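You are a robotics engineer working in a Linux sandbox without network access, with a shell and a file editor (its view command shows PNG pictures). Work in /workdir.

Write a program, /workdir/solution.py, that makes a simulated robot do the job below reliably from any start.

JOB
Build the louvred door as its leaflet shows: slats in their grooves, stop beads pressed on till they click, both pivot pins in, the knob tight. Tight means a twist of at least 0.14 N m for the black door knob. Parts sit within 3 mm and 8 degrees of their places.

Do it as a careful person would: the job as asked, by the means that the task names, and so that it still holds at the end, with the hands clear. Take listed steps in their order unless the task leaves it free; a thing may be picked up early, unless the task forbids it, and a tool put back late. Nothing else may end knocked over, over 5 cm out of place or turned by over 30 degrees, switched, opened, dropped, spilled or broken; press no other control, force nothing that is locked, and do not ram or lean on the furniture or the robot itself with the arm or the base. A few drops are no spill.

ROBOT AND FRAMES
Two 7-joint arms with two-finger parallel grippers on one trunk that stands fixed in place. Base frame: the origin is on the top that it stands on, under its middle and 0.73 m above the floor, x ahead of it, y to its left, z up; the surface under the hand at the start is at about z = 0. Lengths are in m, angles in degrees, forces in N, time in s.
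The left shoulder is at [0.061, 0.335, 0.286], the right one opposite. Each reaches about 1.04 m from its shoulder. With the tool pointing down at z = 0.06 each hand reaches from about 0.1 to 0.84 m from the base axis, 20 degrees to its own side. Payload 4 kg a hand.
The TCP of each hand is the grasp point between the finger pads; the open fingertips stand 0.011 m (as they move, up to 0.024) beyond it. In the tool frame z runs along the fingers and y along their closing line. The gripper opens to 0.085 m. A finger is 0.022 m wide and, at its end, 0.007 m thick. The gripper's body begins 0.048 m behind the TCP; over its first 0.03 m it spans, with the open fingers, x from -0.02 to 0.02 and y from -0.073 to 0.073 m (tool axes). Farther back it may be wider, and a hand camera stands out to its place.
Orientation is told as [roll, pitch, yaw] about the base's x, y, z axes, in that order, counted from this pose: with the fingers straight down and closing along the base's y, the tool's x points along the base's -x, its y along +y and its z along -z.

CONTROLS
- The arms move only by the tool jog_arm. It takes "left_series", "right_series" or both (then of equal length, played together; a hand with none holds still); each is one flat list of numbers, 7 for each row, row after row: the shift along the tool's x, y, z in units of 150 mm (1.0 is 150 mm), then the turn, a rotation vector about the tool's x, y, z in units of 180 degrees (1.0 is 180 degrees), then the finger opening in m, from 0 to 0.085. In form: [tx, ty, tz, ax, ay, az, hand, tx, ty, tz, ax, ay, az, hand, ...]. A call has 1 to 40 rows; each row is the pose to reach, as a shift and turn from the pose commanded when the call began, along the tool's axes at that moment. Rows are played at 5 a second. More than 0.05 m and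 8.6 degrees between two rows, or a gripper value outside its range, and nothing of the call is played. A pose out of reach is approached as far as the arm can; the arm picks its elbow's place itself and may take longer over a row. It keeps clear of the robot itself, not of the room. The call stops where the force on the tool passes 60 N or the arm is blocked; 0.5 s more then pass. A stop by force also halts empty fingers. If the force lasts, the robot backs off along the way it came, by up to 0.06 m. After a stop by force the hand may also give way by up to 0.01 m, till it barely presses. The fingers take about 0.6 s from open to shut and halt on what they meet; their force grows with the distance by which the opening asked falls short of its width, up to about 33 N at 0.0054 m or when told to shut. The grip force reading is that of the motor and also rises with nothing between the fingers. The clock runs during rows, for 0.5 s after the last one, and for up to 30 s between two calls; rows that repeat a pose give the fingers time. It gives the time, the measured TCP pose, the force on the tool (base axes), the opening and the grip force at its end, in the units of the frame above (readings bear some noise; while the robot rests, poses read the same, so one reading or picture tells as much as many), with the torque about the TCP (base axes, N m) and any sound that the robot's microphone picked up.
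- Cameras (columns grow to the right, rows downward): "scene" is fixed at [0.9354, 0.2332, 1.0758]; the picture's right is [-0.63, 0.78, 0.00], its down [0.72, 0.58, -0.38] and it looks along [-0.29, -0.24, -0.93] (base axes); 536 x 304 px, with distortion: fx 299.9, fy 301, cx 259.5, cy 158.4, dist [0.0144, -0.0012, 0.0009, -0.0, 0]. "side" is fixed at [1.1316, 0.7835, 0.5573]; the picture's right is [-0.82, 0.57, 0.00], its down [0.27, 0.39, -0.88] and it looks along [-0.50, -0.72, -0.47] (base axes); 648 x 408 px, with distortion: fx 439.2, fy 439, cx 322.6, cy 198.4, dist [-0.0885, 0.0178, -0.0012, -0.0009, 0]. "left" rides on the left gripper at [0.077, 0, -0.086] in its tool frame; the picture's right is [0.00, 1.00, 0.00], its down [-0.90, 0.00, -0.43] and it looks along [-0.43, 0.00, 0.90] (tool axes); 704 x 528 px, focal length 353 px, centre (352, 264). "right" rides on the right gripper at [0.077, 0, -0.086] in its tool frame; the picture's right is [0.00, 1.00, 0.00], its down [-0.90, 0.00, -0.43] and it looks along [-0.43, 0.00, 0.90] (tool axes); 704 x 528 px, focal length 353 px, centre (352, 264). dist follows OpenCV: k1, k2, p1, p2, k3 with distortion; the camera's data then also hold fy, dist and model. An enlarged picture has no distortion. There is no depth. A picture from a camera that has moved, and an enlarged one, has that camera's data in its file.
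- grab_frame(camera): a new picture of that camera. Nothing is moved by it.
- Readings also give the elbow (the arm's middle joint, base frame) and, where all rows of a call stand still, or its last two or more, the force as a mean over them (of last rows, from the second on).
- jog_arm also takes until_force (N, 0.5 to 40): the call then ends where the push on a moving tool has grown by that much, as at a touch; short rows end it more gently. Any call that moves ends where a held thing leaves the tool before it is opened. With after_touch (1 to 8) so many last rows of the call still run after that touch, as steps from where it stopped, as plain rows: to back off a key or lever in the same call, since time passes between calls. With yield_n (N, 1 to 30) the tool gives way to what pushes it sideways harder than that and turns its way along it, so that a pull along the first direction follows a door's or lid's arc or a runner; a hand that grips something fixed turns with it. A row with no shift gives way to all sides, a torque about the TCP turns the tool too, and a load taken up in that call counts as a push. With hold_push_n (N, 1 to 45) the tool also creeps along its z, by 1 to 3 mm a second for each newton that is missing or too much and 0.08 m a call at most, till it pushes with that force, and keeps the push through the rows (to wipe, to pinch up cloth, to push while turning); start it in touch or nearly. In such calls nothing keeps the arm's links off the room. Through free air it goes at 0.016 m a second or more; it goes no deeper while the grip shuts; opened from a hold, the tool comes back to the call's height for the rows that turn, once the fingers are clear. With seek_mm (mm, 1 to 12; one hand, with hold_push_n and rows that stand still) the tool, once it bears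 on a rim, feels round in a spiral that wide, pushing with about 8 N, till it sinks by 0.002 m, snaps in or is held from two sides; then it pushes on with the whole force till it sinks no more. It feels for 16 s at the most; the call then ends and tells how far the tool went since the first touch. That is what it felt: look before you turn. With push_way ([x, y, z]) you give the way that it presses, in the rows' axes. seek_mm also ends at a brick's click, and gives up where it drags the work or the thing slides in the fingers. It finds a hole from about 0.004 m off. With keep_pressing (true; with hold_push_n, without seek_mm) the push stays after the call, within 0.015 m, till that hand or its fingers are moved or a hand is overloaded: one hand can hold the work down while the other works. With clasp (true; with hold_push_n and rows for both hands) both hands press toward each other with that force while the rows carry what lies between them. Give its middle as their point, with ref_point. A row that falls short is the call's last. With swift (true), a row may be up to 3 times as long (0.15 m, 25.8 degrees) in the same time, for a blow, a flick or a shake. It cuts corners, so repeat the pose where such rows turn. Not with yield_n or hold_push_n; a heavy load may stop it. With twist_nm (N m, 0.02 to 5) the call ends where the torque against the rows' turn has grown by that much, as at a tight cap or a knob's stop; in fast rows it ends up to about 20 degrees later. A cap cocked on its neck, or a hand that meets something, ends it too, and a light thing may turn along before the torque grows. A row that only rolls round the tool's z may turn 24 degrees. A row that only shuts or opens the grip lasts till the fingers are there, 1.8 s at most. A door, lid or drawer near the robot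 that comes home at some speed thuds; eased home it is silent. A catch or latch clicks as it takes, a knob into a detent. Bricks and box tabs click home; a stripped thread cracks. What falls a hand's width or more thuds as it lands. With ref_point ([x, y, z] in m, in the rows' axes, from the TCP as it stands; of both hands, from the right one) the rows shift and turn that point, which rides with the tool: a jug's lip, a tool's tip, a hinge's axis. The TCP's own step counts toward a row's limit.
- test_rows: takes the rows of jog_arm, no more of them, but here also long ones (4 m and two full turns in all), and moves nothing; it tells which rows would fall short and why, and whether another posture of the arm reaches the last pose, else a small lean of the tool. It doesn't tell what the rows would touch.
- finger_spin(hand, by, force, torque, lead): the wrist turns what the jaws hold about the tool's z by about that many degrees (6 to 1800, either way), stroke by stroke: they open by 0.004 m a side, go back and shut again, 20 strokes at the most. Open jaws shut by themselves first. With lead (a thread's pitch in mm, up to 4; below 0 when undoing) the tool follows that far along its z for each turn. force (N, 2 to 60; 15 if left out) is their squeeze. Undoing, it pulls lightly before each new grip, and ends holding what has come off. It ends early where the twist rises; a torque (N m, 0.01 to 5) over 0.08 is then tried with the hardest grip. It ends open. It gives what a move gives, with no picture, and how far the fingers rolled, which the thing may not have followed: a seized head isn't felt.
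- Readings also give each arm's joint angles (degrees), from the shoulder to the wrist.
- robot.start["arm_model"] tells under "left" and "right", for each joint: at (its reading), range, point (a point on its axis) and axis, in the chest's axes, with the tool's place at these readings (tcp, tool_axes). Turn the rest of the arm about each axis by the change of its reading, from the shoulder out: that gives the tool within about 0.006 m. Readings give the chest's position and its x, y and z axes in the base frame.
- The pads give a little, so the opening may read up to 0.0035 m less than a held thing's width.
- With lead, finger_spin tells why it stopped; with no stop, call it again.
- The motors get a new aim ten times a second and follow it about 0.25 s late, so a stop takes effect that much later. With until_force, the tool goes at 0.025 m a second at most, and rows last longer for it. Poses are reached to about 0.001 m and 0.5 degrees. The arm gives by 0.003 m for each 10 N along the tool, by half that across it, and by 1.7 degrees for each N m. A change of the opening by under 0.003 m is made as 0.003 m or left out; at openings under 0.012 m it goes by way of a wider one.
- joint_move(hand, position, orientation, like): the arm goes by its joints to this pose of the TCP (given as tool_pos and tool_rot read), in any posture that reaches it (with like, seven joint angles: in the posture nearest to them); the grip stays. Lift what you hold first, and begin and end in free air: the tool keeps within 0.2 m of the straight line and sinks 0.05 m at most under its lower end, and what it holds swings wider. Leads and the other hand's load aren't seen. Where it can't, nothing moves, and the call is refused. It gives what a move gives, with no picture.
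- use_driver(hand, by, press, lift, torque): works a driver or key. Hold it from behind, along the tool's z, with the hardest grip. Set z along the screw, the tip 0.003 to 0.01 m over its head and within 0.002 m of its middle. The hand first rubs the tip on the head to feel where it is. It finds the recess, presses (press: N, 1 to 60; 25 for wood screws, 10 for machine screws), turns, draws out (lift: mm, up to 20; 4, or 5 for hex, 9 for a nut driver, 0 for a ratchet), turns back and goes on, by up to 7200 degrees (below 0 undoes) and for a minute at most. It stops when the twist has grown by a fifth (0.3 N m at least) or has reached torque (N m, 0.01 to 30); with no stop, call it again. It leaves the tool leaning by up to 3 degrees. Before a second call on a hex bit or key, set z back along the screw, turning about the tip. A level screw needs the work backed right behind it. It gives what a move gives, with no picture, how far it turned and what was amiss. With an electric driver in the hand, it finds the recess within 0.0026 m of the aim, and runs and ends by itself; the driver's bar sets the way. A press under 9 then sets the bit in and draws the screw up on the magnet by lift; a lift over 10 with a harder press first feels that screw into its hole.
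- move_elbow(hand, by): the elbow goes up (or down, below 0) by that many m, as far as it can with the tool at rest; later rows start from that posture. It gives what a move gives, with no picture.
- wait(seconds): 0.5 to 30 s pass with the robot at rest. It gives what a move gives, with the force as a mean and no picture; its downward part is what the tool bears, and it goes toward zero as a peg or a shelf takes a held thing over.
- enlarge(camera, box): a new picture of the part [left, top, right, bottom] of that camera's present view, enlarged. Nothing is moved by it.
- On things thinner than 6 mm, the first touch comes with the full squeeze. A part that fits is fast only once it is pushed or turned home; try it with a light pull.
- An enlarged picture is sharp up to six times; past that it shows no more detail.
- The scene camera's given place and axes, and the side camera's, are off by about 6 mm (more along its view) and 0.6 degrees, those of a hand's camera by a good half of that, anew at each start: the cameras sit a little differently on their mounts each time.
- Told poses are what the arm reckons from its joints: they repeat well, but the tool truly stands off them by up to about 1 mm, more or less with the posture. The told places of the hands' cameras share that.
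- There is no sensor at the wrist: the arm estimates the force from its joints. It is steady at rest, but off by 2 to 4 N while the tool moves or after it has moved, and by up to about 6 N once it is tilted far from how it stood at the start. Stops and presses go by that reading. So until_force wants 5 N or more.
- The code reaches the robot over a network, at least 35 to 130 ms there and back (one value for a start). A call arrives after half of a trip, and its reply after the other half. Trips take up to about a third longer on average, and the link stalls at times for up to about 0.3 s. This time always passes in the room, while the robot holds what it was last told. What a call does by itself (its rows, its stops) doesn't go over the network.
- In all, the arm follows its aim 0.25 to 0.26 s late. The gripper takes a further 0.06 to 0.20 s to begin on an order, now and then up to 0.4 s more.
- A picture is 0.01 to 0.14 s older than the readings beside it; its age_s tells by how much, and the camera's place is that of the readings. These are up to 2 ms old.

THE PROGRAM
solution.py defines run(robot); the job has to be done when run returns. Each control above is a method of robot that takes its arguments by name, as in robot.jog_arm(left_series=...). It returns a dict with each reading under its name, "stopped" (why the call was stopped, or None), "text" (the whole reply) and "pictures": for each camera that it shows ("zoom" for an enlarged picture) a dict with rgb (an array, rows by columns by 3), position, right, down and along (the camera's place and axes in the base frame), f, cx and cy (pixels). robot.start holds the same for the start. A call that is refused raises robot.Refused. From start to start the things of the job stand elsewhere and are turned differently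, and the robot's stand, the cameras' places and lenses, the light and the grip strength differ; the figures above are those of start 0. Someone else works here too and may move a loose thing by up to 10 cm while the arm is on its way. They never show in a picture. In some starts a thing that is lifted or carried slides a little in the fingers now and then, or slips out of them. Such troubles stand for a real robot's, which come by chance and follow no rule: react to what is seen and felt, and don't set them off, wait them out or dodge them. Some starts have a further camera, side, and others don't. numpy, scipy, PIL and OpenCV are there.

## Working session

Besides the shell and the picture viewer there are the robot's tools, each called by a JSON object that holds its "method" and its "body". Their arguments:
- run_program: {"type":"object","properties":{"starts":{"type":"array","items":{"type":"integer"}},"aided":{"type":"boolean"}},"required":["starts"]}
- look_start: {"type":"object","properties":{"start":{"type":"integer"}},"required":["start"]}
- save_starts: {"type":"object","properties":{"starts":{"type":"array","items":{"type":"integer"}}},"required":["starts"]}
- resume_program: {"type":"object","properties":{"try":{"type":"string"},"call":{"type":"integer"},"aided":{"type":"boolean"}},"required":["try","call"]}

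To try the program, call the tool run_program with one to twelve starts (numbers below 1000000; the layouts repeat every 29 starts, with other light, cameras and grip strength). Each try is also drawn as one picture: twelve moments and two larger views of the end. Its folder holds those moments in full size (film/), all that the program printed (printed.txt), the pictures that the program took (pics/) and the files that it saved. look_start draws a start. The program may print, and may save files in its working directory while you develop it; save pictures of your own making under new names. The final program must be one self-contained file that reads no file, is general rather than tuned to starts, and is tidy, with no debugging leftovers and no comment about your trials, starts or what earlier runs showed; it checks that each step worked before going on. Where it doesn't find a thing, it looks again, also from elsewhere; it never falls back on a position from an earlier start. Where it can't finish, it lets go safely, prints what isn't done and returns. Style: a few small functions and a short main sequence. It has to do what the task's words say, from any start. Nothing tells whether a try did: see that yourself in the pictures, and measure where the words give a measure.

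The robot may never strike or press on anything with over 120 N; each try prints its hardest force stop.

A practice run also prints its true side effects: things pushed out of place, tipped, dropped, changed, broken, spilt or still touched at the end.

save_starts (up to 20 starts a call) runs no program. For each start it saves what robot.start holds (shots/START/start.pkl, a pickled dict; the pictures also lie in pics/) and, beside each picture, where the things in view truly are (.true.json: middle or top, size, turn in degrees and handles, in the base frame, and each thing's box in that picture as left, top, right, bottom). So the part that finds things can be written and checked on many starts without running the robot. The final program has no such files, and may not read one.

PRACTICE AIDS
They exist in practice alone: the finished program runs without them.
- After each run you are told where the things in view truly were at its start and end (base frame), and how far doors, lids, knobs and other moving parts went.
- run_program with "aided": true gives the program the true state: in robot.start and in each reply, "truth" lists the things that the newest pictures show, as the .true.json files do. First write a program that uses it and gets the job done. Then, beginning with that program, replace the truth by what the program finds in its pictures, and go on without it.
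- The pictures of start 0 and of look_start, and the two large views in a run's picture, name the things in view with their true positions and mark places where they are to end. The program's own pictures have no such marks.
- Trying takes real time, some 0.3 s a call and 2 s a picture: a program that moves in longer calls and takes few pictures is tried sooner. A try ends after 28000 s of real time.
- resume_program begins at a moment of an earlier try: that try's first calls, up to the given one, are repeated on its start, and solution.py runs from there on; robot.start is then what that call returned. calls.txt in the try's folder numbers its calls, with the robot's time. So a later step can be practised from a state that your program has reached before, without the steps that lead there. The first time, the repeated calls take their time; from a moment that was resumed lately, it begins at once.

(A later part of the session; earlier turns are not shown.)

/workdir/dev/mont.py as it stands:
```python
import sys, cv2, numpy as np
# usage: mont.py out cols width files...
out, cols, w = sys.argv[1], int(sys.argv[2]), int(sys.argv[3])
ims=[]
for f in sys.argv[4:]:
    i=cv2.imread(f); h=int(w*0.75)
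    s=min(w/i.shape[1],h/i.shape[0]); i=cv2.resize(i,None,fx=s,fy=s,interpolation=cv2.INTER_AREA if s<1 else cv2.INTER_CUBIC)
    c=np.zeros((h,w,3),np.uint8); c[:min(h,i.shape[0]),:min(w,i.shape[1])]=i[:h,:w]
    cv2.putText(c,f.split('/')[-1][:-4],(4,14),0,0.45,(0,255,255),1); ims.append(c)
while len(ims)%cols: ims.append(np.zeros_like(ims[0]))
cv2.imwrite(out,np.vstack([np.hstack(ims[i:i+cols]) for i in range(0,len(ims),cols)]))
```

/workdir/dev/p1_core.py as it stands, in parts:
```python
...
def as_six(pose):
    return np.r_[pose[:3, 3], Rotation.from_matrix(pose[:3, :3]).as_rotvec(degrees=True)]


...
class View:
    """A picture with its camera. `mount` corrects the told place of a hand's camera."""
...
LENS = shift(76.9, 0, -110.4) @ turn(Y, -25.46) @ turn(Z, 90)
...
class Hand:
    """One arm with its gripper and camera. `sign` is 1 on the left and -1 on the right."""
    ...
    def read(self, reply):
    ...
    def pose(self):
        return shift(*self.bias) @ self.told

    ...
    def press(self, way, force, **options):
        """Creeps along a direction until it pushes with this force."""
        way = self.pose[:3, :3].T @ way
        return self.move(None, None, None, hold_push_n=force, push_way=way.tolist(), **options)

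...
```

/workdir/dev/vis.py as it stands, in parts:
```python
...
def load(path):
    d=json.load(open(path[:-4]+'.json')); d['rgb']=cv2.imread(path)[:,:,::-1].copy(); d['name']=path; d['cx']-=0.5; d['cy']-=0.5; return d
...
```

View /workdir/m.png

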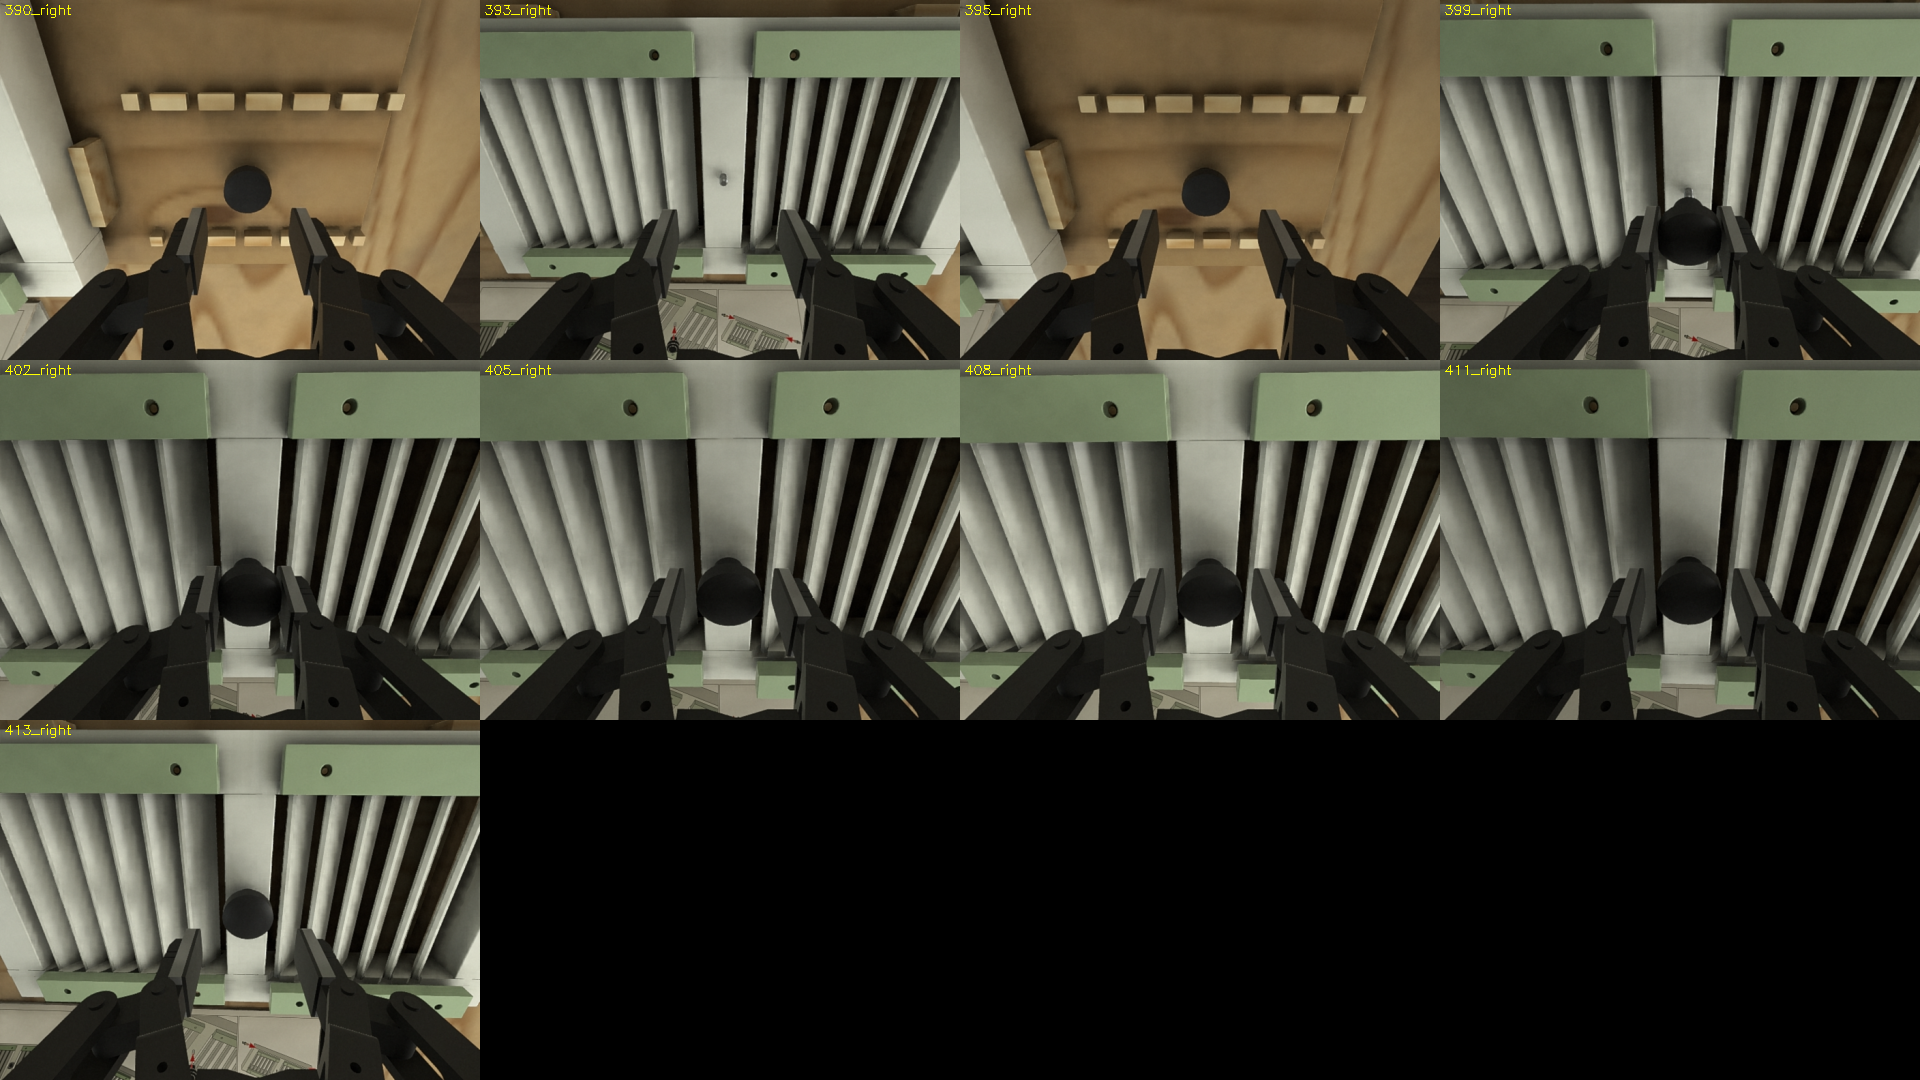

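{"method": "run_program", "body": {"starts": [6,9,4]}}

```text
start 6: the program crashed; ended at 12 s after 6 calls; force stops 0; side effects: none; picture: runs/011_start6/film.png
truly, at the start (base frame, m): white louvre slat middle [0.605, -0.296, 0.028], turned -178.0 degrees; white louvre slat middle [0.605, -0.326, 0.028], turned -178.0 degrees; white louvre slat middle [0.605, -0.356, 0.028], turned -178.0 degrees; white louvre slat middle [0.605, -0.386, 0.028], turned -178.0 degrees; white louvre slat middle [0.605, -0.416, 0.028], turned -178.0 degrees; white louvre slat middle [0.605, -0.446, 0.028], turned -178.0 degrees; white louvre slat middle [0.605, 0.216, 0.028], turned -178.0 degrees; white louvre slat middle [0.605, 0.246, 0.028], turned -178.0 degrees; white louvre slat middle [0.605, 0.276, 0.028], turned -178.0 degrees; white louvre slat middle [0.605, 0.306, 0.028], turned -178.0 degrees; white louvre slat middle [0.605, 0.336, 0.028], turned -178.0 degrees; white louvre slat middle [0.605, 0.366, 0.028], turned -178.0 degrees; pivot pin middle [0.741, -0.374, 0.029], turned 0.0 degrees; pivot pin middle [0.741, 0.294, 0.029], turned 180.0 degrees; green stop bead middle [0.815, -0.36, 0.025], turned 90.0 degrees; green stop bead middle [0.815, -0.165, 0.025], turned 90.0 degrees
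truly, at the end (base frame, m): white louvre slat middle [0.605, -0.296, 0.028], turned -178.0 degrees; white louvre slat middle [0.605, -0.326, 0.028], turned -178.0 degrees; white louvre slat middle [0.605, -0.356, 0.028], turned -178.0 degrees; white louvre slat middle [0.605, -0.386, 0.028], turned -178.0 degrees; white louvre slat middle [0.605, -0.416, 0.028], turned -178.0 degrees; white louvre slat middle [0.605, -0.446, 0.028], turned -178.0 degrees; white louvre slat middle [0.605, 0.216, 0.028], turned -178.0 degrees; white louvre slat middle [0.605, 0.246, 0.028], turned -178.0 degrees; white louvre slat middle [0.605, 0.276, 0.028], turned -178.0 degrees; white louvre slat middle [0.605, 0.306, 0.028], turned -178.0 degrees; white louvre slat middle [0.605, 0.336, 0.028], turned -178.0 degrees; white louvre slat middle [0.605, 0.366, 0.028], turned -178.0 degrees; pivot pin middle [0.741, -0.374, 0.029], turned 0.0 degrees; pivot pin middle [0.741, 0.294, 0.029], turned 180.0 degrees; green stop bead middle [0.815, -0.36, 0.025], turned 90.0 degrees; green stop bead middle [0.815, -0.165, 0.025], turned 90.0 degrees
coarse [634. -32.   0.   0.   0.   0.]
   ! right 9.8 ['right hand out of reach, approached as far as the arm can: row 10 (row 10: joint 1 at its end (1 is at the shoulder); short by 0.027 m and 0.0 degrees)'] [-0.3  0.2  1.1]
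   ! right 10.6 ['right hand out of reach, approached as far as the arm can: row 1 (row 1: joint 1 at its end (1 is at the shoulder); short by 0.025 m and 0.0 degrees)'] [-0.3  0.2  1.2]
   ! right 11.4 ['right hand out of reach, approached as far as the arm can: row 1 (row 1: joint 1 at its end (1 is at the shoulder); short by 0.026 m and 0.0 degrees)'] [0.  0.3 0.4]
Traceback (most recent call last):
  File "solution.py", line 837, in run
    calibrate(hand, door)
    ~~~~~~~~~^^^^^^^^^^^^
  File "solution.py", line 397, in calibrate
    hand.go(at_height(pose, 190), pose, None)
    ~~~~~~~^^^^^^^^^^^^^^^^^^^^^^^^^^^^^^^^^^
  File "solution.py", line 317, in go
    raise Trouble(f"the {self.side} hand fell short of its goal")
<run_path>.Trouble: the right hand fell short of its goal

start 9: the program ran to its end; ended at 407 s after 273 calls; force stops 0; side effects: none; picture: runs/011_start9/film.png
truly, at the start (base frame, m): white louvre slat middle [0.455, -0.346, 0.028], turned -180.0 degrees; white louvre slat middle [0.455, -0.376, 0.028], turned -180.0 degrees; white louvre slat middle [0.455, -0.406, 0.028], turned -180.0 degrees; white louvre slat middle [0.455, -0.436, 0.028], turned -180.0 degrees; white louvre slat middle [0.455, -0.466, 0.028], turned -180.0 degrees; white louvre slat middle [0.455, -0.496, 0.028], turned -180.0 degrees; white louvre slat middle [0.455, 0.166, 0.028], turned -180.0 degrees; white louvre slat middle [0.455, 0.196, 0.028], turned -180.0 degrees; white louvre slat middle [0.455, 0.226, 0.028], turned -180.0 degrees; white louvre slat middle [0.455, 0.256, 0.028], turned -180.0 degrees; white louvre slat middle [0.455, 0.286, 0.028], turned -180.0 degrees; white louvre slat middle [0.455, 0.316, 0.028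], turned -180.0 degrees; pivot pin middle [0.591, -0.424, 0.029], turned 0.0 degrees; pivot pin middle [0.591, 0.244, 0.029], turned 180.0 degrees; green stop bead middle [0.665, -0.41, 0.025], turned 90.0 degrees; green stop bead middle [0.665, -0.215, 0.025], turned 90.0 degrees
truly, at the end (base frame, m): white louvre slat middle [0.49, -0.222, 0.058], turned 112.0 degrees; white louvre slat middle [0.486, -0.235, 0.07], turned 83.0 degrees; white louvre slat middle [0.438, -0.253, 0.069], turned -113.0 degrees; white louvre slat middle [0.44, -0.436, 0.028], turned -178.0 degrees; white louvre slat middle [0.438, -0.174, 0.051], turned 79.0 degrees; white louvre slat middle [0.455, -0.496, 0.028], turned -178.0 degrees; white louvre slat middle [0.484, -0.054, 0.043], turned 90.0 degrees; white louvre slat middle [0.484, -0.03, 0.043], turned 90.0 degrees; white louvre slat middle [0.485, -0.006, 0.043], turned 90.0 degrees; white louvre slat middle [0.485, 0.018, 0.043], turned 90.0 degrees; white louvre slat middle [0.484, 0.042, 0.043], turned 90.0 degrees; white louvre slat middle [0.484, 0.066, 0.043], turned 90.0 degrees; pivot pin middle [0.575, -0.303, 0.042], turned -18.0 degrees; pivot pin middle [0.574, 0.127, 0.042], turned -159.0 degrees; green stop bead middle [0.57, -0.184, 0.071], turned 92.0 degrees; green stop bead middle [0.477, -0.159, 0.047], turned 137.0 degrees
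left 374.5 ['hardest press of base, trunk or arm so far: 57 N', 'stops so far: 1'] [ 2.3 -1.2 -1.2]
   ! left 375.6 ['hardest press of base, trunk or arm so far: 57 N', 'stops so far: 1'] [2.2 3.2 1.2]
pushed [  0.81  -6.58 -39.73  69.48 -69.28  69.13] [2.2 3.2 1.2]
   ! left 376.4 ['hardest press of base, trunk or arm so far: 57 N', 'stops so far: 1'] [-0.4 -1.1  0. ]
   ! left 378.3 ['hardest press of base, trunk or arm so far: 57 N', 'stops so far: 1'] [-0.4 -1.1 -1.8]
door [ 0.1  -0.79  0.1   0.   -0.   -0.08] 1.0
home [-0.94 -0.25 -2.87  0.33  0.21 -0.  ] 0.39
== park left [] 378.3
   ! left 382.4 ['hardest press of base, trunk or arm so far: 57 N', 'stops so far: 1'] [ 0.5  0.5 -0.7]
== fit_pin right [] 357.7
   ! right 386.9 ['hardest press of base, trunk or arm so far: 57 N', 'stops so far: 1'] [ 1.5 -0.1  1.9]
pin [-0.97 -1.37  0.23  0.05 -0.11  0.  ] 0.95
   ! right 388.5 ['hardest press of base, trunk or arm so far: 57 N', 'stops so far: 1'] [1.2 1.6 2.7]
   ! right 389.6 ['hardest press of base, trunk or arm so far: 57 N', 'stops so far: 1'] [1.1 1.6 3. ]
grip 17.5
   ! right 391.0 ['hardest press of base, trunk or arm so far: 57 N', 'stops so far: 1'] [ 1.8 -0.6 -0.2]
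door [-0.35 -1.07 -0.4   0.   -0.01 -0.19] 0.91
held [-0.43 -1.02 -2.89 -4.68 -0.01 -0.  ] 0.53 17.5
   ! right 392.4 ['hardest press of base, trunk or arm so far: 57 N', 'stops so far: 1'] [ 2.1 -1.9  0.8]
   ! right 394.8 ['hardest press of base, trunk or arm so far: 57 N', 'stops so far: 1'] [ 2.  -4.   3.4]
in [  0.73  -1.   -10.3   -0.04   0.39   0.2 ] [ 2.  -4.   3.4]
   ! right 395.9 ['hardest press of base, trunk or arm so far: 57 N', 'stops so far: 1'] [ 2.4 -2.   2. ]
   ! right 396.9 ['hardest press of base, trunk or arm so far: 57 N', 'stops so far: 1'] [ 0.7  0.8 -0.7]
   ! right 399.1 ['hardest press of base, trunk or arm so far: 57 N', 'stops so far: 1'] [ 1.9 -0.7  3. ]
   ! right 400.2 ['hardest press of base, trunk or arm so far: 57 N', 'stops so far: 1'] [ 1.  -3.5  2.2]
pushed [  0.49   6.31 -38.61 -69.29 -69.49 -69.11] [ 1.  -3.5  2.2]
   ! right 401.0 ['hardest press of base, trunk or arm so far: 57 N', 'stops so far: 1'] [1.  0.8 1.2]
   ! right 402.7 ['hardest press of base, trunk or arm so far: 57 N', 'stops so far: 1'] [ 0.8  2.1 -1.1]
door [-0.88  0.65 -0.1   0.    0.    0.14] 0.86
home [-0.36 -0.25 -2.96  1.07  0.19  0.  ] 0.58
== park right [] 402.7
   ! right 407.0 ['hardest press of base, trunk or arm so far: 57 N', 'stops so far: 1'] [1.2 1.3 0. ]

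start 4: the program ran to its end; ended at 408 s after 270 calls; force stops 0; side effects: none; picture: runs/011_start4/film.png
truly, at the start (base frame, m): white louvre slat middle [0.505, -0.146, 0.028], turned 180.0 degrees; white louvre slat middle [0.505, -0.176, 0.028], turned 180.0 degrees; white louvre slat middle [0.505, -0.206, 0.028], turned 180.0 degrees; white louvre slat middle [0.505, -0.236, 0.028], turned 180.0 degrees; white louvre slat middle [0.505, -0.266, 0.028], turned 180.0 degrees; white louvre slat middle [0.505, -0.296, 0.028], turned 180.0 degrees; white louvre slat middle [0.505, 0.366, 0.028], turned 180.0 degrees; white louvre slat middle [0.505, 0.396, 0.028], turned 180.0 degrees; white louvre slat middle [0.505, 0.426, 0.028], turned 180.0 degrees; white louvre slat middle [0.505, 0.456, 0.028], turned 180.0 degrees; white louvre slat middle [0.505, 0.486, 0.028], turned 180.0 degrees; white louvre slat middle [0.505, 0.516, 0.028], turned 180.0 degrees; pivot pin middle [0.641, -0.224, 0.029], turned 0.0 degrees; pivot pin middle [0.641, 0.444, 0.029], turned 180.0 degrees; green stop bead middle [0.715, -0.21, 0.025], turned 90.0 degrees; green stop bead middle [0.715, -0.015, 0.025], turned 90.0 degrees
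truly, at the end (base frame, m): white louvre slat middle [0.534, -0.031, 0.063], turned 99.0 degrees; white louvre slat middle [0.535, -0.023, 0.043], turned 90.0 degrees; white louvre slat middle [0.534, 0.001, 0.043], turned 90.0 degrees; white louvre slat middle [0.535, 0.025, 0.043], turned 90.0 degrees; white louvre slat middle [0.535, 0.049, 0.043], turned 90.0 degrees; white louvre slat middle [0.535, 0.073, 0.043], turned 90.0 degrees; white louvre slat middle [0.535, 0.145, 0.043], turned 90.0 degrees; white louvre slat middle [0.535, 0.169, 0.043], turned 90.0 degrees; white louvre slat middle [0.535, 0.193, 0.043], turned 90.0 degrees; white louvre slat middle [0.536, 0.217, 0.043], turned 90.0 degrees; white louvre slat middle [0.536, 0.241, 0.043], turned 90.0 degrees; white louvre slat middle [0.535, 0.265, 0.043], turned 90.0 degrees; pivot pin middle [0.624, -0.112, 0.041], turned -34.0 degrees; pivot pin middle [0.627, 0.323, 0.042], turned -164.0 degrees; green stop bead middle [0.715, -0.21, 0.025], turned 90.0 degrees; green stop bead middle [0.723, -0.015, 0.025], turned 90.0 degrees
 row 3 (left hand): it sank and bears again, or is held from two sides; the commanded pose is now the measured one'] [ 0.   0.3 -1.9]
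sought [ 0.82  2.    0.45 -0.63 -0.22  0.76] [ 0.   0.3 -1.9] heard: snap
lies [ 0.2   2.01  1.28 -0.25  0.08  0.41] 0.99
== fit_bead left [320, 83] 285.0
pegs [-1.22  0.9  -0.47  0.    0.    0.15] 0.68
door [-0.76  1.38  0.25  0.   -0.    0.15] 0.97
bead [-0.26  0.16  0.69 -0.03 -0.   -0.04] 1.0 [   0.     -0.     -3.5   127.28 -127.28   -0.  ]
grip 24.0
held [ 0.86 -0.1  -0.55  0.29  0.77 -0.34] 1.0 24.0
above [ 0.54 -0.28 11.92  0.16 -0.13 -0.13] [ 0.   0.1 -0.4]
   ! left 307.3 ['the left tool went since the first touch: [0.001, -0.002, -0.0016]', 'heard: snap', 'stopped in row 3 (left hand): it sank and bears again, or is held from two sides; the commanded pose is now the measured one'] [-0.1  1.8  1.1]
sought [ 1.36 -1.79 -0.17  0.66  0.37 -0.12] [-0.1  1.8  1.1] heard: snap
lies [ 1.48 -1.8   0.79 -0.3  -0.31 -0.36] 1.0
== park left [] 309.8
== fit_bead right [125, -83] 239.1
pegs [-0.14  0.63 -0.62  0.   -0.   -0.13] 0.66
door [ 0.27  0.15  0.56 -0.   -0.01 -0.22] 0.93
bead [-0.85  0.1   0.45  0.02 -0.01 -0.03] 0.97 [  -0.      0.37   -3.48 -124.19 -124.19   -6.51]
grip 0.0
held [-2.83 -0.02 -1.01 -0.59 -1.69  0.06] 0.05 0.0
TROUBLE bead lost 326.6
== fit_bead right [320, 83] 331.5
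pegs [-0.25 -0.28 -0.77  0.    0.   -0.16] 0.61
door [ 0.38 -0.15  0.68  0.    0.01 -0.19] 0.9
bead [-0.9   0.42  0.44  0.02  0.    0.01] 0.95 [   0.      0.     -3.5  -127.28 -127.28    0.  ]
grip 0.0
held [ 2.69 -0.06 -0.66 -1.55  1.15 -0.25] 0.06 0.0
TROUBLE bead lost 344.8
== park right [] 349.7
== fit_pin left [] 314.1
pin [-0.53  1.58 -0.01 -0.17 -0.13  0.  ] 1.0
grip 17.7
door [ 0.34 -0.5  -0.52 -0.   -0.   -0.12] 0.86
held [ 0.58  7.31  1.59 15.42 -0.84  0.  ] 0.65 17.7
in [ 0.31  1.   -9.63 -0.07 -0.01  0.1 ] [-1.3  1.5  3.8]
pushed [ -0.26  -6.34 -39.74  69.44 -69.2   68.93] [0.  4.4 1.2]
door [ 0.28 -0.59 -0.28 -0.   -0.   -0.24] 1.0
home [ 0.39 -0.13 -2.76 -0.97 -0.66 -0.  ] 0.51
== park left [] 374.9
== fit_pin right [] 352.7
pin [-0.94 -0.97  0.82 -0.02 -0.04  0.  ] 0.92
grip 15.1
door [-0.22 -0.71 -0.24  0.   -0.01 -0.31] 0.96
held [ 0.35 -2.2  -1.55 -0.47 -1.05 -0.  ] 0.44 15.1
in [ -0.15  -0.37 -10.6   -0.02   0.15   0.01] [-0.7 -2.6  1.3]
pushed [  0.37   6.3  -37.34 -69.   -69.06 -68.99] [ 0.1 -2.6  1.7]
door [-0.2  -0.33 -0.02  0.   -0.   -0.25] 0.98
home [-0.59 -0.16  2.38 -0.34  0.14  0.  ] 0.5
== park right [] 403.1
```

```bash
cd /workdir; cat > dev/pl.sh <<'E'
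#!/bin/bash
# compact print log
grep -v "^   ! [a-z]* [0-9.]* \['hardest press[^']*', 'stops so far: [0-9]*'\]" /workdir/runs/$1/printed.txt | sed -e "s/'hardest press of base, trunk or arm so far: [0-9]* N', 'stops so far: [0-9]*'//; s/; the commanded pose[^]]*//" | cut -c1-${2:-200}
E
chmod +x dev/pl.sh; dev/pl.sh 011_start9 | head -150
```

```text
coarse [482. -88.   0.   0.   0.   0.]
right mount [ 3.12 -0.09  3.93 -0.22  0.27 -0.  ] door [484.68 -90.48   0.88   0.07   0.05   0.17] 0.97
left mount [ 2.66 -1.13  3.78 -0.2  -0.01  0.08] door [484.99 -88.56  -0.18   0.05  -0.07   0.04] 0.9
== fit_slat left [0] 40.5
rack 0 [-0.42  0.02  0.06 -1.18  0.   -0.01] 1.0 [-0.  0.]
grip 6.1 [ 0.34 -0.09  0.96 -0.17  0.04 -0.04] [0.25 0.25]
door [-0.1  -0.12 -0.11  0.01 -0.    0.09] 0.89
ready 6.1 [-1.   -4.75]
in [ 0.28  0.24  0.01  0.04  0.22 -0.1 ] [ 0.2 -0.8  1.5] [-0.5  -2.75]
home [-0.36 -0.69  0.2  -1.3  -0.29 -0.  ] 0.79
== fit_slat left [1] 55.9
rack 1 [ 0.04  0.11  0.41  0.25 -0.    0.01] 1.0 [-0.  0.]
grip 6.1 [-0.08  0.62 -0.29 -0.12  0.03 -0.25] [-0.  -0.5]
door [-0.52 -0.15 -0.3  -0.01  0.    0.23] 0.92
ready 6.1 [0.25 0.5 ]
in [ 0.19  0.37  0.64 -0.07 -0.14  0.1 ] [ 2.5 -0.8 -1.7] [0.25 0.  ]
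home [-0.43 -0.55 -0.68 -1.43 -0.14 -0.01] 0.82
== fit_slat left [2] 70.1
rack 2 [-0.15  0.12  0.07 -1.03 -0.    0.01] 1.0 [-0.  0.]
grip 6.1 [ 0.25 -0.55 -0.69 -0.15  0.04 -0.26] [0.25 0.  ]
door [-0.54 -0.29 -0.06  0.03 -0.    0.22] 0.97
ready 6.1 [0.5  0.25]
in [ 0.36  0.11  0.11 -0.35  0.1  -0.2 ] [-0.4 -1.2 -0.6] [-0.  -0.5]
home [ 0.33 -0.29  0.72 -1.42 -0.04 -0.08] 0.78
== fit_slat left [3] 84.8
rack 3 [-0.27  0.24  0.39  0.13 -0.    0.01] 1.0 [-0.  0.]
grip 6.1 [ 1.13  0.52  0.34 -0.01  0.13 -0.2 ] [ 0.25 -0.25]
door [-0.48 -0.31 -0.34  0.03  0.    0.24] 0.98
ready 6.1 [0.75 0.5 ]
in [ 0.05 -0.48  0.35  0.02  0.12  0.23] [-0.5 -0.8  0.3] [0.5  0.25]
home [ 0.   -0.26  0.18 -1.31 -0.54 -0.06] 0.8
== fit_slat left [4] 99.2
rack 4 [-0.36  0.03  0.03  0.22 -0.01  0.  ] 1.0 [-0.  0.]
grip 6.1 [-0.67  0.26  0.31  0.04 -0.37 -0.06] [-0.  0.]
door [-0.36 -0.36 -0.29  0.01  0.    0.19] 0.9
ready 6.1 [ 0.25 -0.25]
in [-0.17  0.27  0.41  0.09 -0.2  -0.16] [-0.2 -1.3 -0.8] [ 0.25 -0.25]
home [-0.25 -0.35  0.32 -1.47 -0.26 -0.02] 0.82
== fit_slat left [5] 114.2
rack 5 [-0.2   0.22  0.2   0.23 -0.    0.02] 1.0 [0.25 0.  ]
grip 6.1 [ 0.45  0.71 -0.15 -0.08 -0.07  0.23] [ 0.25 -0.25]
door [-0.43 -0.16 -0.35  0.02  0.    0.19] 0.89
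ready 6.1 [0.5 0. ]
in [ 0.43 -0.49  0.17 -0.07  0.17 -0.01] [ 1.1  1.2 -0.3] [0.5 0. ]
home [-0.2  -0.28  0.14 -1.15  0.04 -0.02] 0.83
== fit_slat right [0] 23.9
rack 0 [-0.38  0.45  0.47 -0.81  0.   -0.02] 1.0 [-0.25  0.  ]
grip 6.1 [ 0.04  0.18  0.24 -0.05  0.26 -0.15] [-0.25 -0.25]
   ! right 141.0 ['right hand out of reach, approached as far as the arm can: row 7 (row 7: joint 1, 6 at its end (1 is at the shoulder); short by 0.022 m and 5.0 degrees)'] [ 3.  -1.7  1.2]
   ! right 141.7 ['right hand out of reach, approached as far as the arm can: row 1 (row 1: joint 1, 6 at its end (1 is at the shoulder); short by 0.031 m and 5.0 degrees)'] [ 2.8 -0.8  0.8]
   ! right 142.5 ['right hand out of reach, approached as far as the arm can: row 1 (row 1: joint 1, 6 at its end (1 is at the shoulder); short by 0.031 m and 5.0 degrees)'] [ 2.6 -0.7  1.2]
TROUBLE the right hand fell short of its goal 142.5
== fit_slat right [1] 145.4
rack 1 [-0.37  0.47  0.45 -0.75  0.   -0.02] 1.0 [-0.25  0.  ]
grip 6.1 [-0.17  0.1  -0.42 -0.08 -0.04  0.01] [-0.    0.25]
   ! right 154.1 ['right hand out of reach, approached as far as the arm can: row 7 (row 7: joint 1, 6 at its end (1 is at the shoulder); short by 0.039 m and 7.0 degrees)'] [ 3.  -2.3  0.7]
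   ! right 154.8 ['right hand out of reach, approached as far as the arm can: row 1 (row 1: joint 1, 6 at its end (1 is at the shoulder); short by 0.044 m and 7.0 degrees)'] [ 2.8 -1.6  1.7]
   ! right 155.6 ['right hand out of reach, approached as far as the arm can: row 1 (row 1: joint 1, 6 at its end (1 is at the shoulder); short by 0.044 m and 7.0 degrees)'] [ 2.9 -1.7  1.7]
TROUBLE the right hand fell short of its goal 155.6
== fit_slat right [2] 159.1
rack 2 [-0.62  0.56  0.39 -0.1   0.01 -0.05] 1.0 [-0.25  0.25]
grip 6.1 [-0.56 -0.21 -0.04 -0.11 -0.14 -0.16] [16.75  0.  ]
   ! right 168.7 ['right hand out of reach, approached as far as the arm can: row 7 (row 7: joint 1 at its end (1 is at the shoulder); short by 0.015 m and 2.0 degrees)'] [ 2.9 -1.1  0.9]
   ! right 169.6 ['right hand out of reach, approached as far as the arm can: row 1 (row 1: joint 1, 6 at its end (1 is at the shoulder); short by 0.031 m and 4.0 degrees)'] [3.6 0.4 1.3]
   ! right 170.4 ['right hand out of reach, approached as far as the arm can: row 1 (row 1: joint 1, 6 at its end (1 is at the shoulder); short by 0.031 m and 4.0 degrees)'] [3.6 0.2 1.2]
TROUBLE the right hand fell short of its goal 170.4
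== fit_slat right [3] 173.7
rack 3 [-0.59  0.55  0.39 -0.48  0.   -0.08] 1.0 [-0.25  0.  ]
grip 6.1 [-0.11  0.14 -0.47 -0.21 -0.34  0.14] [10.75  0.  ]
   ! right 182.0 ['stopped in row 4 (right hand): the held thing left the tool] [ 3.1 -0.1  0.5]
TROUBLE the right hand was stopped: stopped in row 4 (right hand): the held thing left the tool
== fit_slat right [4] 185.6
rack 4 [-0.93  0.33  0.44 -0.82  0.01 -0.06] 1.0 [-0.25  0.  ]
grip 6.1 [ 0.35  0.8   0.56 -0.01  0.06  0.28] [11.75  0.25]
   ! right 195.1 ['right hand out of reach, approached as far as the arm can: row 9 (row 9: joint 1 at its end (1 is at the shoulder); short by 0.015 m and 2.0 degrees)'] [ 3.5 -0.6  1.2]
   ! right 195.8 ['right hand out of reach, approached as far as the arm can: row 1 (row 1: joint 1 at its end (1 is at the shoulder); short by 0.033 m and 3.0 degrees)'] [ 2.6 -1.1  2.1]
   ! right 196.6 ['right hand out of reach, approached as far as the arm can: row 1 (row 1: joint 1 at its end (1 is at the shoulder); short by 0.033 m and 3.0 degrees)'] [ 1.7 -0.7  2. ]
TROUBLE the right hand fell short of its goal 196.6
== fit_slat right [5] 199.9
   ! right 204.1 ['the right upper arm leant on something, up to 58 N', , 'stopped in row 11 (right hand): the arm was blocked (upper arm on something outside)] [1.9 0.3 1.3]
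TROUBLE the right hand was stopped: stopped in row 11 (right hand): the arm was blocked (upper arm on something outside)
== turn_knob_over left [] 131.8
spot 226.0 -36.0 0.99
knob [233.83 -50.15  32.79 180.    -0.     0.01] 0.42
spot 112.0 -118.0 0.66
knob [ 117.06 -118.71   31.76 -180.      0.     -0.  ] 0.3
spot 114.0 -82.0 0.52
knob [ 116.65  -80.52   30.57 -180.     -0.      0.01] 0.37
spot 112.0 34.0 0.51
knob [117.52  23.48  47.52 180.    -0.    -0.01] 0.29
spot 234.0 -46.0 0.96
knob [ 232.48  -45.54   40.97 -180.     -0.     -0.  ] 0.78
   ! right 226.3 ['right hand out of reach, approached as far as the arm can: row 12 (row 12: joint 1 at its end (1 is at the shoulder); short by 0.026 m and 0.0 degrees)', ] [ 1.4 -1.   0.4]
   ! right 227.0 ['right hand out of reach, approached as far as the arm can: row 1 (row 1: joint 1 at its end (1 is at the shoulder); short by 0.023 m and 0.0 degrees)', ] [1.9 0.3 0.2]
   ! right 227.8 ['right hand out of reach, approached as far as the arm can: row 1 (row 1: joint 1 at its end (1 is at the shoulder); short by 0.022 m and 0.0 degrees)', ] [1.4 0.2 1.4]
TROUBLE the right hand fell short of its goal 216.4
== fit_bead left [125, -83] 230.4
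pegs [-0.73 -0.2  -0.94 -0.   -0.    0.15] 0.72
door [-0.63  0.46 -0.55 -0.01 -0.    0.12] 0.97
bead [ 0.14 -0.13  0.4  -0.04 -0.   -0.  ] 1.0 [   0.      0.     -3.5   127.28 -127.28   -0.  ]
grip 23.9
held [ 0.09  0.12 -0.41 -0.09  0.56  0.02] 0.96 23.9
above [ 0.69 -0.57 10.71 -0.42 -0.04  0.47] [ 1.4 -0.9 -0.2]
   ! left 253.9 ['the left tool went since the first touch: [-0.0002, -0.0006, -0.0015]', 'heard: snap', , 'stopped in row 3 (left hand): it sank and bears again, or is held from two sides] [ 1.  -0.7
sought [ 0.44 -0.78  0.83  0.38  0.06  0.27] [ 1.  -0.7  1.1] heard: snap
lies [-0.04 -0.58  1.72 -0.65 -0.39  0.18] 0.97
== fit_bead left [320, 83] 256.0
pegs [-0.68 -0.8  -0.94 -0.   -0.    0.12] 0.71
door [-0.08 -0.57 -0.09 -0.    0.    0.2 ] 0.97
bead [ 0.15 -0.01  0.43 -0.04 -0.    0.02] 0.98 [   0.      0.     -3.5   127.28 -127.28   -0.  ]
grip 23.9
held [ 0.63  0.27 -0.42  0.11 -0.18  0.1 ] 0.99 23.9
above [ 0.35  0.46 10.49 -0.02  0.22 -0.01] [ 0.8  0.3 -0.7]
   ! left 277.4 ['the left tool went since the first touch: [-0.0008, 0.0007, -0.0016]', 'heard: snap', , 'stopped in row 3 (left hand): it sank and bears again, or is held from two sides] [ 2.1 -0.7 
sought [-0.58  1.14  0.29 -0.32 -0.78 -0.01] [ 2.1 -0.7 -1.7] heard: snap
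lies [-0.17  0.85  1.2  -0.45  0.26 -0.01] 0.99
== park left [] 279.5
== fit_bead right [125, -83] 227.8
pegs [-0.68 -0.05 -0.2  -0.    0.    0.02] 0.26
door [-0.64 -0.27 -0.19 -0.01  0.01  0.13] 0.74
bead [-0.08 -0.14  0.48  0.03  0.   -0.02] 0.91 [   0.      0.     -3.5  -127.28 -127.28    0.  ]
grip 23.9
held [-0.16 -0.17 -1.99  0.35 -0.68  0.1 ] 0.9 23.9
above [ 1.12  0.54 12.45  0.07 -0.17  0.16] [1.7 2.2 6.2]
   ! right 313.4 ['the right tool went since the first touch: [-0.0008, -0.0017, -0.0016]', ] [3.  1.8 9.6]
sought [ 0.28 -1.29 10.96 -0.03 -0.38 -1.44] [3.  1.8 9.6] 
lies [-1.31  0.16 10.69 -6.14 -2.45 -0.73] 0.8
press [ 1.24  0.33 -8.85 -0.45 -0.37  0.19] [-3.8 -0.1 36.9] 
lies [-0.46  1.09  5.84 -1.93 -1.93  0.25] 0.12
== fit_bead right [320, 83] 323.6
pegs [-0.83 -0.16 -0.89  0.    0.    0.04] 0.68
door [-0.8  -0.66 -0.13 -0.   -0.01  0.13] 0.74
bead [-0.72 -0.04  0.68  0.02  0.    0.01] 0.92 [  -0.      0.     -3.5  -127.28 -127.28    0.  ]
grip 23.9
held [ 0.24 -0.14 -0.34 -0.04 -0.43  0.03] 0.95 23.9
above [ 0.03 -1.1  10.69 -0.21 -0.03 -0.  ] [2.  1.3 3.9]
   ! right 345.4 ['the right tool went since the first touch: [0.0037, 0.0036, -0.0049]', , 'stopped in row 3 (right hand): it sank and bears again, or is held from two sides] [ 0.5 -0.2  3.5]
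sought [ 2.66  1.7   5.16 -2.23  2.36  0.84] [ 0.5 -0.2  3.5] 
lies [ 2.13  1.52  6.63 -1.81  3.82  0.36] 0.88
press [-0.11  0.08 -5.08  0.05 -0.27  0.01] [-3. -2. 23.] 
lies [ 2.76  1.74  7.41 -2.16  2.69  0.99] 0.88
== park right [] 353.7
== fit_pin left [] 283.7
pin [-0.22  1.27  0.08 -0.11 -0.01  0.  ] 0.99
grip 17.5
door [ 0.42  0.83 -0.17 -0.   -0.    0.22] 0.86
held [-0.25  2.08 -2.69  5.37  0.03 -0.  ] 0.55 17.5
in [ -0.12   0.48 -10.14   0.19   0.16   0.1 ] [ 0.9 -0.1 -1. ]
pushed [  0.81  -6.58 -39.73  69.48 -69.28  69.13] [2.2 3.2 1.2]
door [ 0.1  -0.79  0.1   0.   -0.   -0.08] 1.0
```

```bash
cd /workdir; dev/pl.sh 011_start4 | head -140
```

```text
coarse [538. 112.   0.   0.   0.   0.]
right mount [  3.06   4.7  -15.7    0.12  -0.07  -0.25] door [534.47 108.11   1.64  -0.15  -0.1    0.16] 0.92
left mount [ 0.34  1.87  4.48 -0.29 -0.43 -0.08] door [536.41 110.21  -0.43  -0.02   0.    -0.08] 0.94
== fit_slat left [0] 43.4
rack 0 [ 0.09  0.33  0.54  0.04 -0.    0.02] 1.0 [-0.  0.]
grip 6.0 [-0.03 -0.62 -0.55 -0.03 -0.1   0.03] [-0.25 -0.5 ]
door [ 0.02  0.68  0.18 -0.01 -0.    0.03] 0.87
ready 6.0 [-0.   -0.25]
in [-0.12  0.93 -0.14 -0.05  0.25 -0.21] [-0.9  0.5  3. ] [-0.25 -0.5 ]
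home [-0.32 -0.7  -1.42 -1.48  0.   -0.03] 0.79
== fit_slat left [1] 59.6
rack 1 [-0.08  0.52  0.4  -0.05 -0.    0.02] 1.0 [-0.  0.]
grip 6.0 [-0.18  0.51 -0.58 -0.   -0.2  -0.31] [0.25 0.25]
door [-0.13  0.26 -0.15 -0.02 -0.    0.02] 0.97
ready 6.0 [-0.   -0.25]
in [ 0.54  0.   -0.01  0.08  0.01  0.09] [0.5 2.4 0.8] [-0.   -0.25]
home [-0.11 -0.83  0.26 -1.37  0.42 -0.02] 0.76
== fit_slat left [2] 74.4
rack 2 [-0.26  0.55  0.55 -0.08 -0.   -0.03] 1.0 [-0.  0.]
grip 6.0 [-0.6  -0.26  0.07  0.04 -0.1  -0.34] [-0.    0.25]
door [-0.44  0.02 -0.16  0.   -0.01  0.08] 0.97
ready 6.0 [0.25 0.25]
in [-0.3  -0.17  0.04 -0.01  0.28  0.13] [-0.9  2.1  0.3] [0.25 0.  ]
home [-0.25 -0.41  0.38 -1.45 -0.13 -0.02] 0.77
== fit_slat left [3] 89.9
rack 3 [-0.4   0.48  0.27 -0.04 -0.   -0.04] 1.0 [-0.  0.]
grip 6.0 [-0.28  0.2  -0.01  0.13  0.3   0.1 ] [-0.    0.25]
door [-0.31  0.28 -0.19  0.02 -0.    0.18] 0.96
ready 6.0 [ 0.25 -0.25]
in [ 0.18 -0.09 -0.73  0.02  0.15  0.15] [-0.9  1.6  0.3] [ 0.25 -0.5 ]
home [ 0.09 -0.6   0.34 -1.41  0.15 -0.03] 0.77
== fit_slat left [4] 105.0
rack 4 [-0.25  0.5   0.46 -0.09  0.   -0.  ] 1.0 [-0.  0.]
grip 6.0 [-0.41  0.49 -0.    0.09  0.2   0.06] [-0.    0.25]
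door [-0.55  0.35 -0.29 -0.01 -0.    0.11] 0.9
ready 6.0 [0.25 0.  ]
in [ 0.84  0.26 -0.64 -0.12  0.5  -0.42] [-1.   2.3  1.2] [0.25 0.25]
home [-0.05 -0.54 -0.3  -1.14  0.07 -0.02] 0.78
== fit_slat left [5] 120.4
rack 5 [-0.02  0.52  0.33 -0.04 -0.   -0.02] 1.0 [-0.  0.]
grip 6.0 [-0.55  0.32  0.22 -0.35  0.    0.02] [-0.5  0. ]
door [-0.17  0.21 -0.56  0.02  0.    0.07] 0.91
ready 6.0 [0.5 0. ]
in [-0.07  0.12  0.38  0.44 -0.06  0.04] [-0.5  1.7 -0.6] [ 0.5  -0.25]
home [-0.22 -0.5   0.51 -1.27 -0.54 -0.01] 0.75
== fit_slat right [0] 27.4
rack 0 [-0.51  0.46  0.11 -0.79 -0.   -0.03] 1.0 [-0.  0.]
grip 5.6 [ 0.39 -0.12 -0.44  0.04 -0.29 -0.11] [-0.    0.25]
door [-0.98  1.44  1.09 -0.01 -0.01  0.26] 1.0
ready 5.6 [0.25 0.  ]
in [-0.93 -0.9  -0.67  0.26 -0.22  0.14] [-5.  -0.8  2.3] [ 4.  18.5]
home [ 0.02  0.16 10.65 -0.04 -1.42  0.  ] 0.06
== fit_slat right [1] 154.1
rack 1 [-0.82  0.37  0.19  0.18 -0.   -0.02] 1.0 [-0.  0.]
grip 5.3 [ 0.39  0.11 -0.07  0.16 -0.1   0.03] [-0.  0.]
door [-0.29  1.4   0.48 -0.   -0.01  0.33] 0.99
ready 5.3 [ 0.25 -0.25]
in [-0.82  0.44 -0.7   0.13  0.25  0.15] [-1.5 -1.6  1.6] [ 0.25 -0.5 ]
home [-0.14 -0.2  -2.31  0.05  0.46  0.01] 0.49
== fit_slat right [2] 168.6
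rack 2 [-1.36  0.79  0.07  0.05 -0.    0.02] 1.0 [-0.   -0.25]
grip 6.0 [ 0.06 -0.73  0.15  0.23 -0.1  -0.07] [0.25 0.  ]
door [-1.18  1.13  0.82  0.   -0.01  0.06] 0.99
ready 6.0 [0.75 0.25]
in [-0.6   0.41  0.16 -0.23  0.14  0.07] [-1.3  1.7  1.3] [1.  0.5]
home [-0.03 -0.25 -2.7  -1.5  -0.04 -0.04] 0.82
== fit_slat right [3] 183.9
rack 3 [-1.34  0.86 -0.16 -1.25 -0.    0.01] 1.0 [-0.  0.]
grip 6.0 [-0.34  0.11 -0.01 -0.3  -0.19  0.  ] [-0.   -0.25]
door [-1.17  1.32  0.88 -0.01 -0.01  0.06] 1.0
ready 6.0 [-0.    0.25]
in [-0.51  0.8   0.01 -0.04 -0.12 -0.05] [-2.6 -1.4  0.2] [-0.   -0.25]
home [-0.11 -0.87 -1.4  -1.55  0.23 -0.03] 0.84
== fit_slat right [4] 200.1
rack 4 [-1.65  0.86 -0.18 -1.13 -0.    0.02] 0.99 [-0.  0.]
grip 6.0 [ 0.35 -0.39  0.25 -0.19 -0.3   0.16] [19.5  0. ]
door [-1.16  0.81  0.6  -0.03 -0.    0.01] 0.96
ready 6.0 [0.25 0.  ]
in [-0.45 -0.12 -0.06 -0.03 -0.07  0.19] [-2.2 -1.4  1. ] [0.5  0.25]
home [-0.17 -0.92 -0.32 -1.56  0.11 -0.02] 0.82
== fit_slat right [5] 216.7
rack 5 [-2.05  0.92 -0.09 -0.02 -0.    0.06] 1.0 [-0.  0.]
grip 6.0 [ 0.52 -0.14  0.83 -0.12  0.3   0.45] [ 0.25 -0.25]
door [-1.23  0.83  0.88 -0.02 -0.    0.  ] 0.98
ready 6.0 [ 0.5  -0.25]
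in [-0.16 -0.05 -0.54 -0.26  0.12  0.36] [-2.5  0.   2.3] [ 0.5  -0.25]
home [ 0.05 -0.57 -1.14 -1.46  0.36 -0.04] 0.83
== turn_knob_over left [] 138.3
spot -160.0 102.0 1.21
knob [-168.6   101.84   42.06  180.     -0.      0.  ] 0.27
spot -160.0 238.0 1.06
knob [-168.28  235.4    41.63 -180.      0.     -0.  ] 0.3
spot -158.0 138.0 0.96
knob [-152.94  130.77   38.97  180.     -0.      0.  ] 0.23
spot 178.0 0.0 0.94
knob [175.61  -2.74  51.65 179.99  -0.     0.  ] 0.77
knob [173.9    0.25  56.55 179.99  -0.    -0.01] 0.79
grip 0.0 [ -0.14   0.24 -10.     0.07  -0.01   0.08]
held [ 1.1   0.61  0.43 -2.29  1.68  0.  ] 0.06 0.0
TROUBLE knob lost 254.1
== fit_bead left [125, -83] 257.6
pegs [-1.52 -1.25 -0.94 -0.    0.    0.04] 0.72
door [-1.4  -0.68 -0.36 -0.   -0.01  0.02] 0.97
bead [-0.27  0.3   0.53 -0.03  0.    0.  ] 1.0 [   0.     -0.     -3.5   127.28 -127.28   -0.  ]
grip 24.0
held [-0.63 -0.   -0.86  0.1   0.89  0.18] 0.99 24.0
above [ 0.7  -0.35 10.94 -0.23  0.09  0.16] [-0.9 -0.8  0.7]
   ! left 282.7 ['the left tool went since the first touch: [-0.0003, 0.0021, -0.0015]', 'heard: snap', 'stopped in row 3 (left hand): it sank and bears again, or is held from two sides] [ 0.   0.3 -1
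sought [ 0.82  2.    0.45 -0.63 -0.22  0.76] [ 0.   0.3 -1.9] heard: snap
lies [ 0.2   2.01  1.28 -0.25  0.08  0.41] 0.99
== fit_bead left [320, 83] 285.0
pegs [-1.22  0.9  -0.47  0.    0.    0.15] 0.68
door [-0.76  1.38  0.25  0.   -0.    0.15] 0.97
bead [-0.26  0.16  0.69 -0.03 -0.   -0.04] 1.0 [   0.     -0.     -3.5   127.28 -127.28   -0.  ]
grip 24.0
held [ 0.86 -0.1  -0.55  0.29  0.77 -0.34] 1.0 24.0
above [ 0.54 -0.28 11.92  0.16 -0.13 -0.13] [ 0.   0.1 -0.4]
   ! left 307.3 ['the left tool went since the first touch: [0.001, -0.002, -0.0016]', 'heard: snap', 'stopped in row 3 (left hand): it sank and bears again, or is held from two sides] [-0.1  1.8  1.1
sought [ 1.36 -1.79 -0.17  0.66  0.37 -0.12] [-0.1  1.8  1.1] heard: snap
lies [ 1.48 -1.8   0.79 -0.3  -0.31 -0.36] 1.0
== park left [] 309.8
== fit_bead right [125, -83] 239.1
pegs [-0.14  0.63 -0.62  0.   -0.   -0.13] 0.66
door [ 0.27  0.15  0.56 -0.   -0.01 -0.22] 0.93
bead [-0.85  0.1   0.45  0.02 -0.01 -0.03] 0.97 [  -0.      0.37   -3.48 -124.19 -124.19   -6.51]
grip 0.0
held [-2.83 -0.02 -1.01 -0.59 -1.69  0.06] 0.05 0.0
TROUBLE bead lost 326.6
== fit_bead right [320, 83] 331.5
pegs [-0.25 -0.28 -0.77  0.    0.   -0.16] 0.61
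door [ 0.38 -0.15  0.68  0.    0.01 -0.19] 0.9
bead [-0.9   0.42  0.44  0.02  0.    0.01] 0.95 [   0.      0.     -3.5  -127.28 -127.28    0.  ]
grip 0.0
held [ 2.69 -0.06 -0.66 -1.55  1.15 -0.25] 0.06 0.0
TROUBLE bead lost 344.8
== park right [] 349.7
== fit_pin left [] 314.1
pin [-0.53  1.58 -0.01 -0.17 -0.13  0.  ] 1.0
grip 17.7
door [ 0.34 -0.5  -0.52 -0.   -0.   -0.12] 0.86
```

```bash
cd /workdir; cat > dev/t6.py <<'E'
exec(open('/workdir/dev/dv.py').read())
class R: pass
for s in range(29):
    r=R(); r.start=pickle.load(open(f'/workdir/shots/{s}/start.pkl','rb'))
    o=[]
    for side in ('left','right'):
        h=Hand(r,side); p=r.start['pictures'][side]; v=View(p)
        o+=[as_six(inv(h.told@LENS)@v.told).round(1), round(p['f']), h.shoulder.round()]
    print(s,*o)
    if s in (0,9):
        for side in ('left','right'):
            m=r.start['arm_model'][side]
            for k in m: print(side,k,np.round(m[k],3).tolist())
        print([k for k in r.start])
E
python dev/t6.py; python dev/mont.py m.png 5 384 $(ls runs/011_start4/pics/*right.png | head -6 | tail -5) $(ls runs/011_start4/pics/*left.png | head -6| tail -5)
```

```text
0 [ 0.3  0.5  0.3 -0.   0.1 -0.1] 353 [ 61. 335. 286.] [-0.3  0.1 -0.1 -0.   0.  -0. ] 353 [  57. -335.  286.]
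left at [6.61, 19.74, -31.02, 80.53, 10.11, 82.51, 142.6]
left range [[-175.0, 175.0], [-126.0, 126.0], [-175.0, 175.0], [2.0, 145.0], [-175.0, 175.0], [-117.0, 117.0], [-175.0, 175.0]]
left point [[0.06, 0.33, -0.128], [0.061, 0.335, 0.0], [0.132, 0.334, 0.198], [0.199, 0.32, 0.397], [0.359, 0.19, 0.371], [0.442, 0.126, 0.357], [0.442, 0.125, 0.19]]
left axis [[0.0, 0.0, -1.0], [0.115, 0.993, 0.0], [0.335, -0.039, 0.941], [0.58, 0.796, -0.174], [0.787, -0.603, -0.131], [0.608, 0.794, 0.0], [-0.0, 0.0, -1.0]]Traceback (most recent call last):
  File "/workdir/dev/t6.py", line 13, in <module>
    for k in m: print(side,k,np.round(m[k],3).tolist())
                             ~~~~~~~~^^^^^^^^
    return _wrapfunc(a, 'round', decimals=decimals, out=out)
    return _wrapit(obj, method, *args, **kwds)
    result = getattr(arr, method)(*args, **kwds)
numpy._core._exceptions._UFuncOutputCastingError: Cannot cast ufunc 'multiply' output from dtype('float64') to dtype('bool') with casting rule 'same_kind'
```

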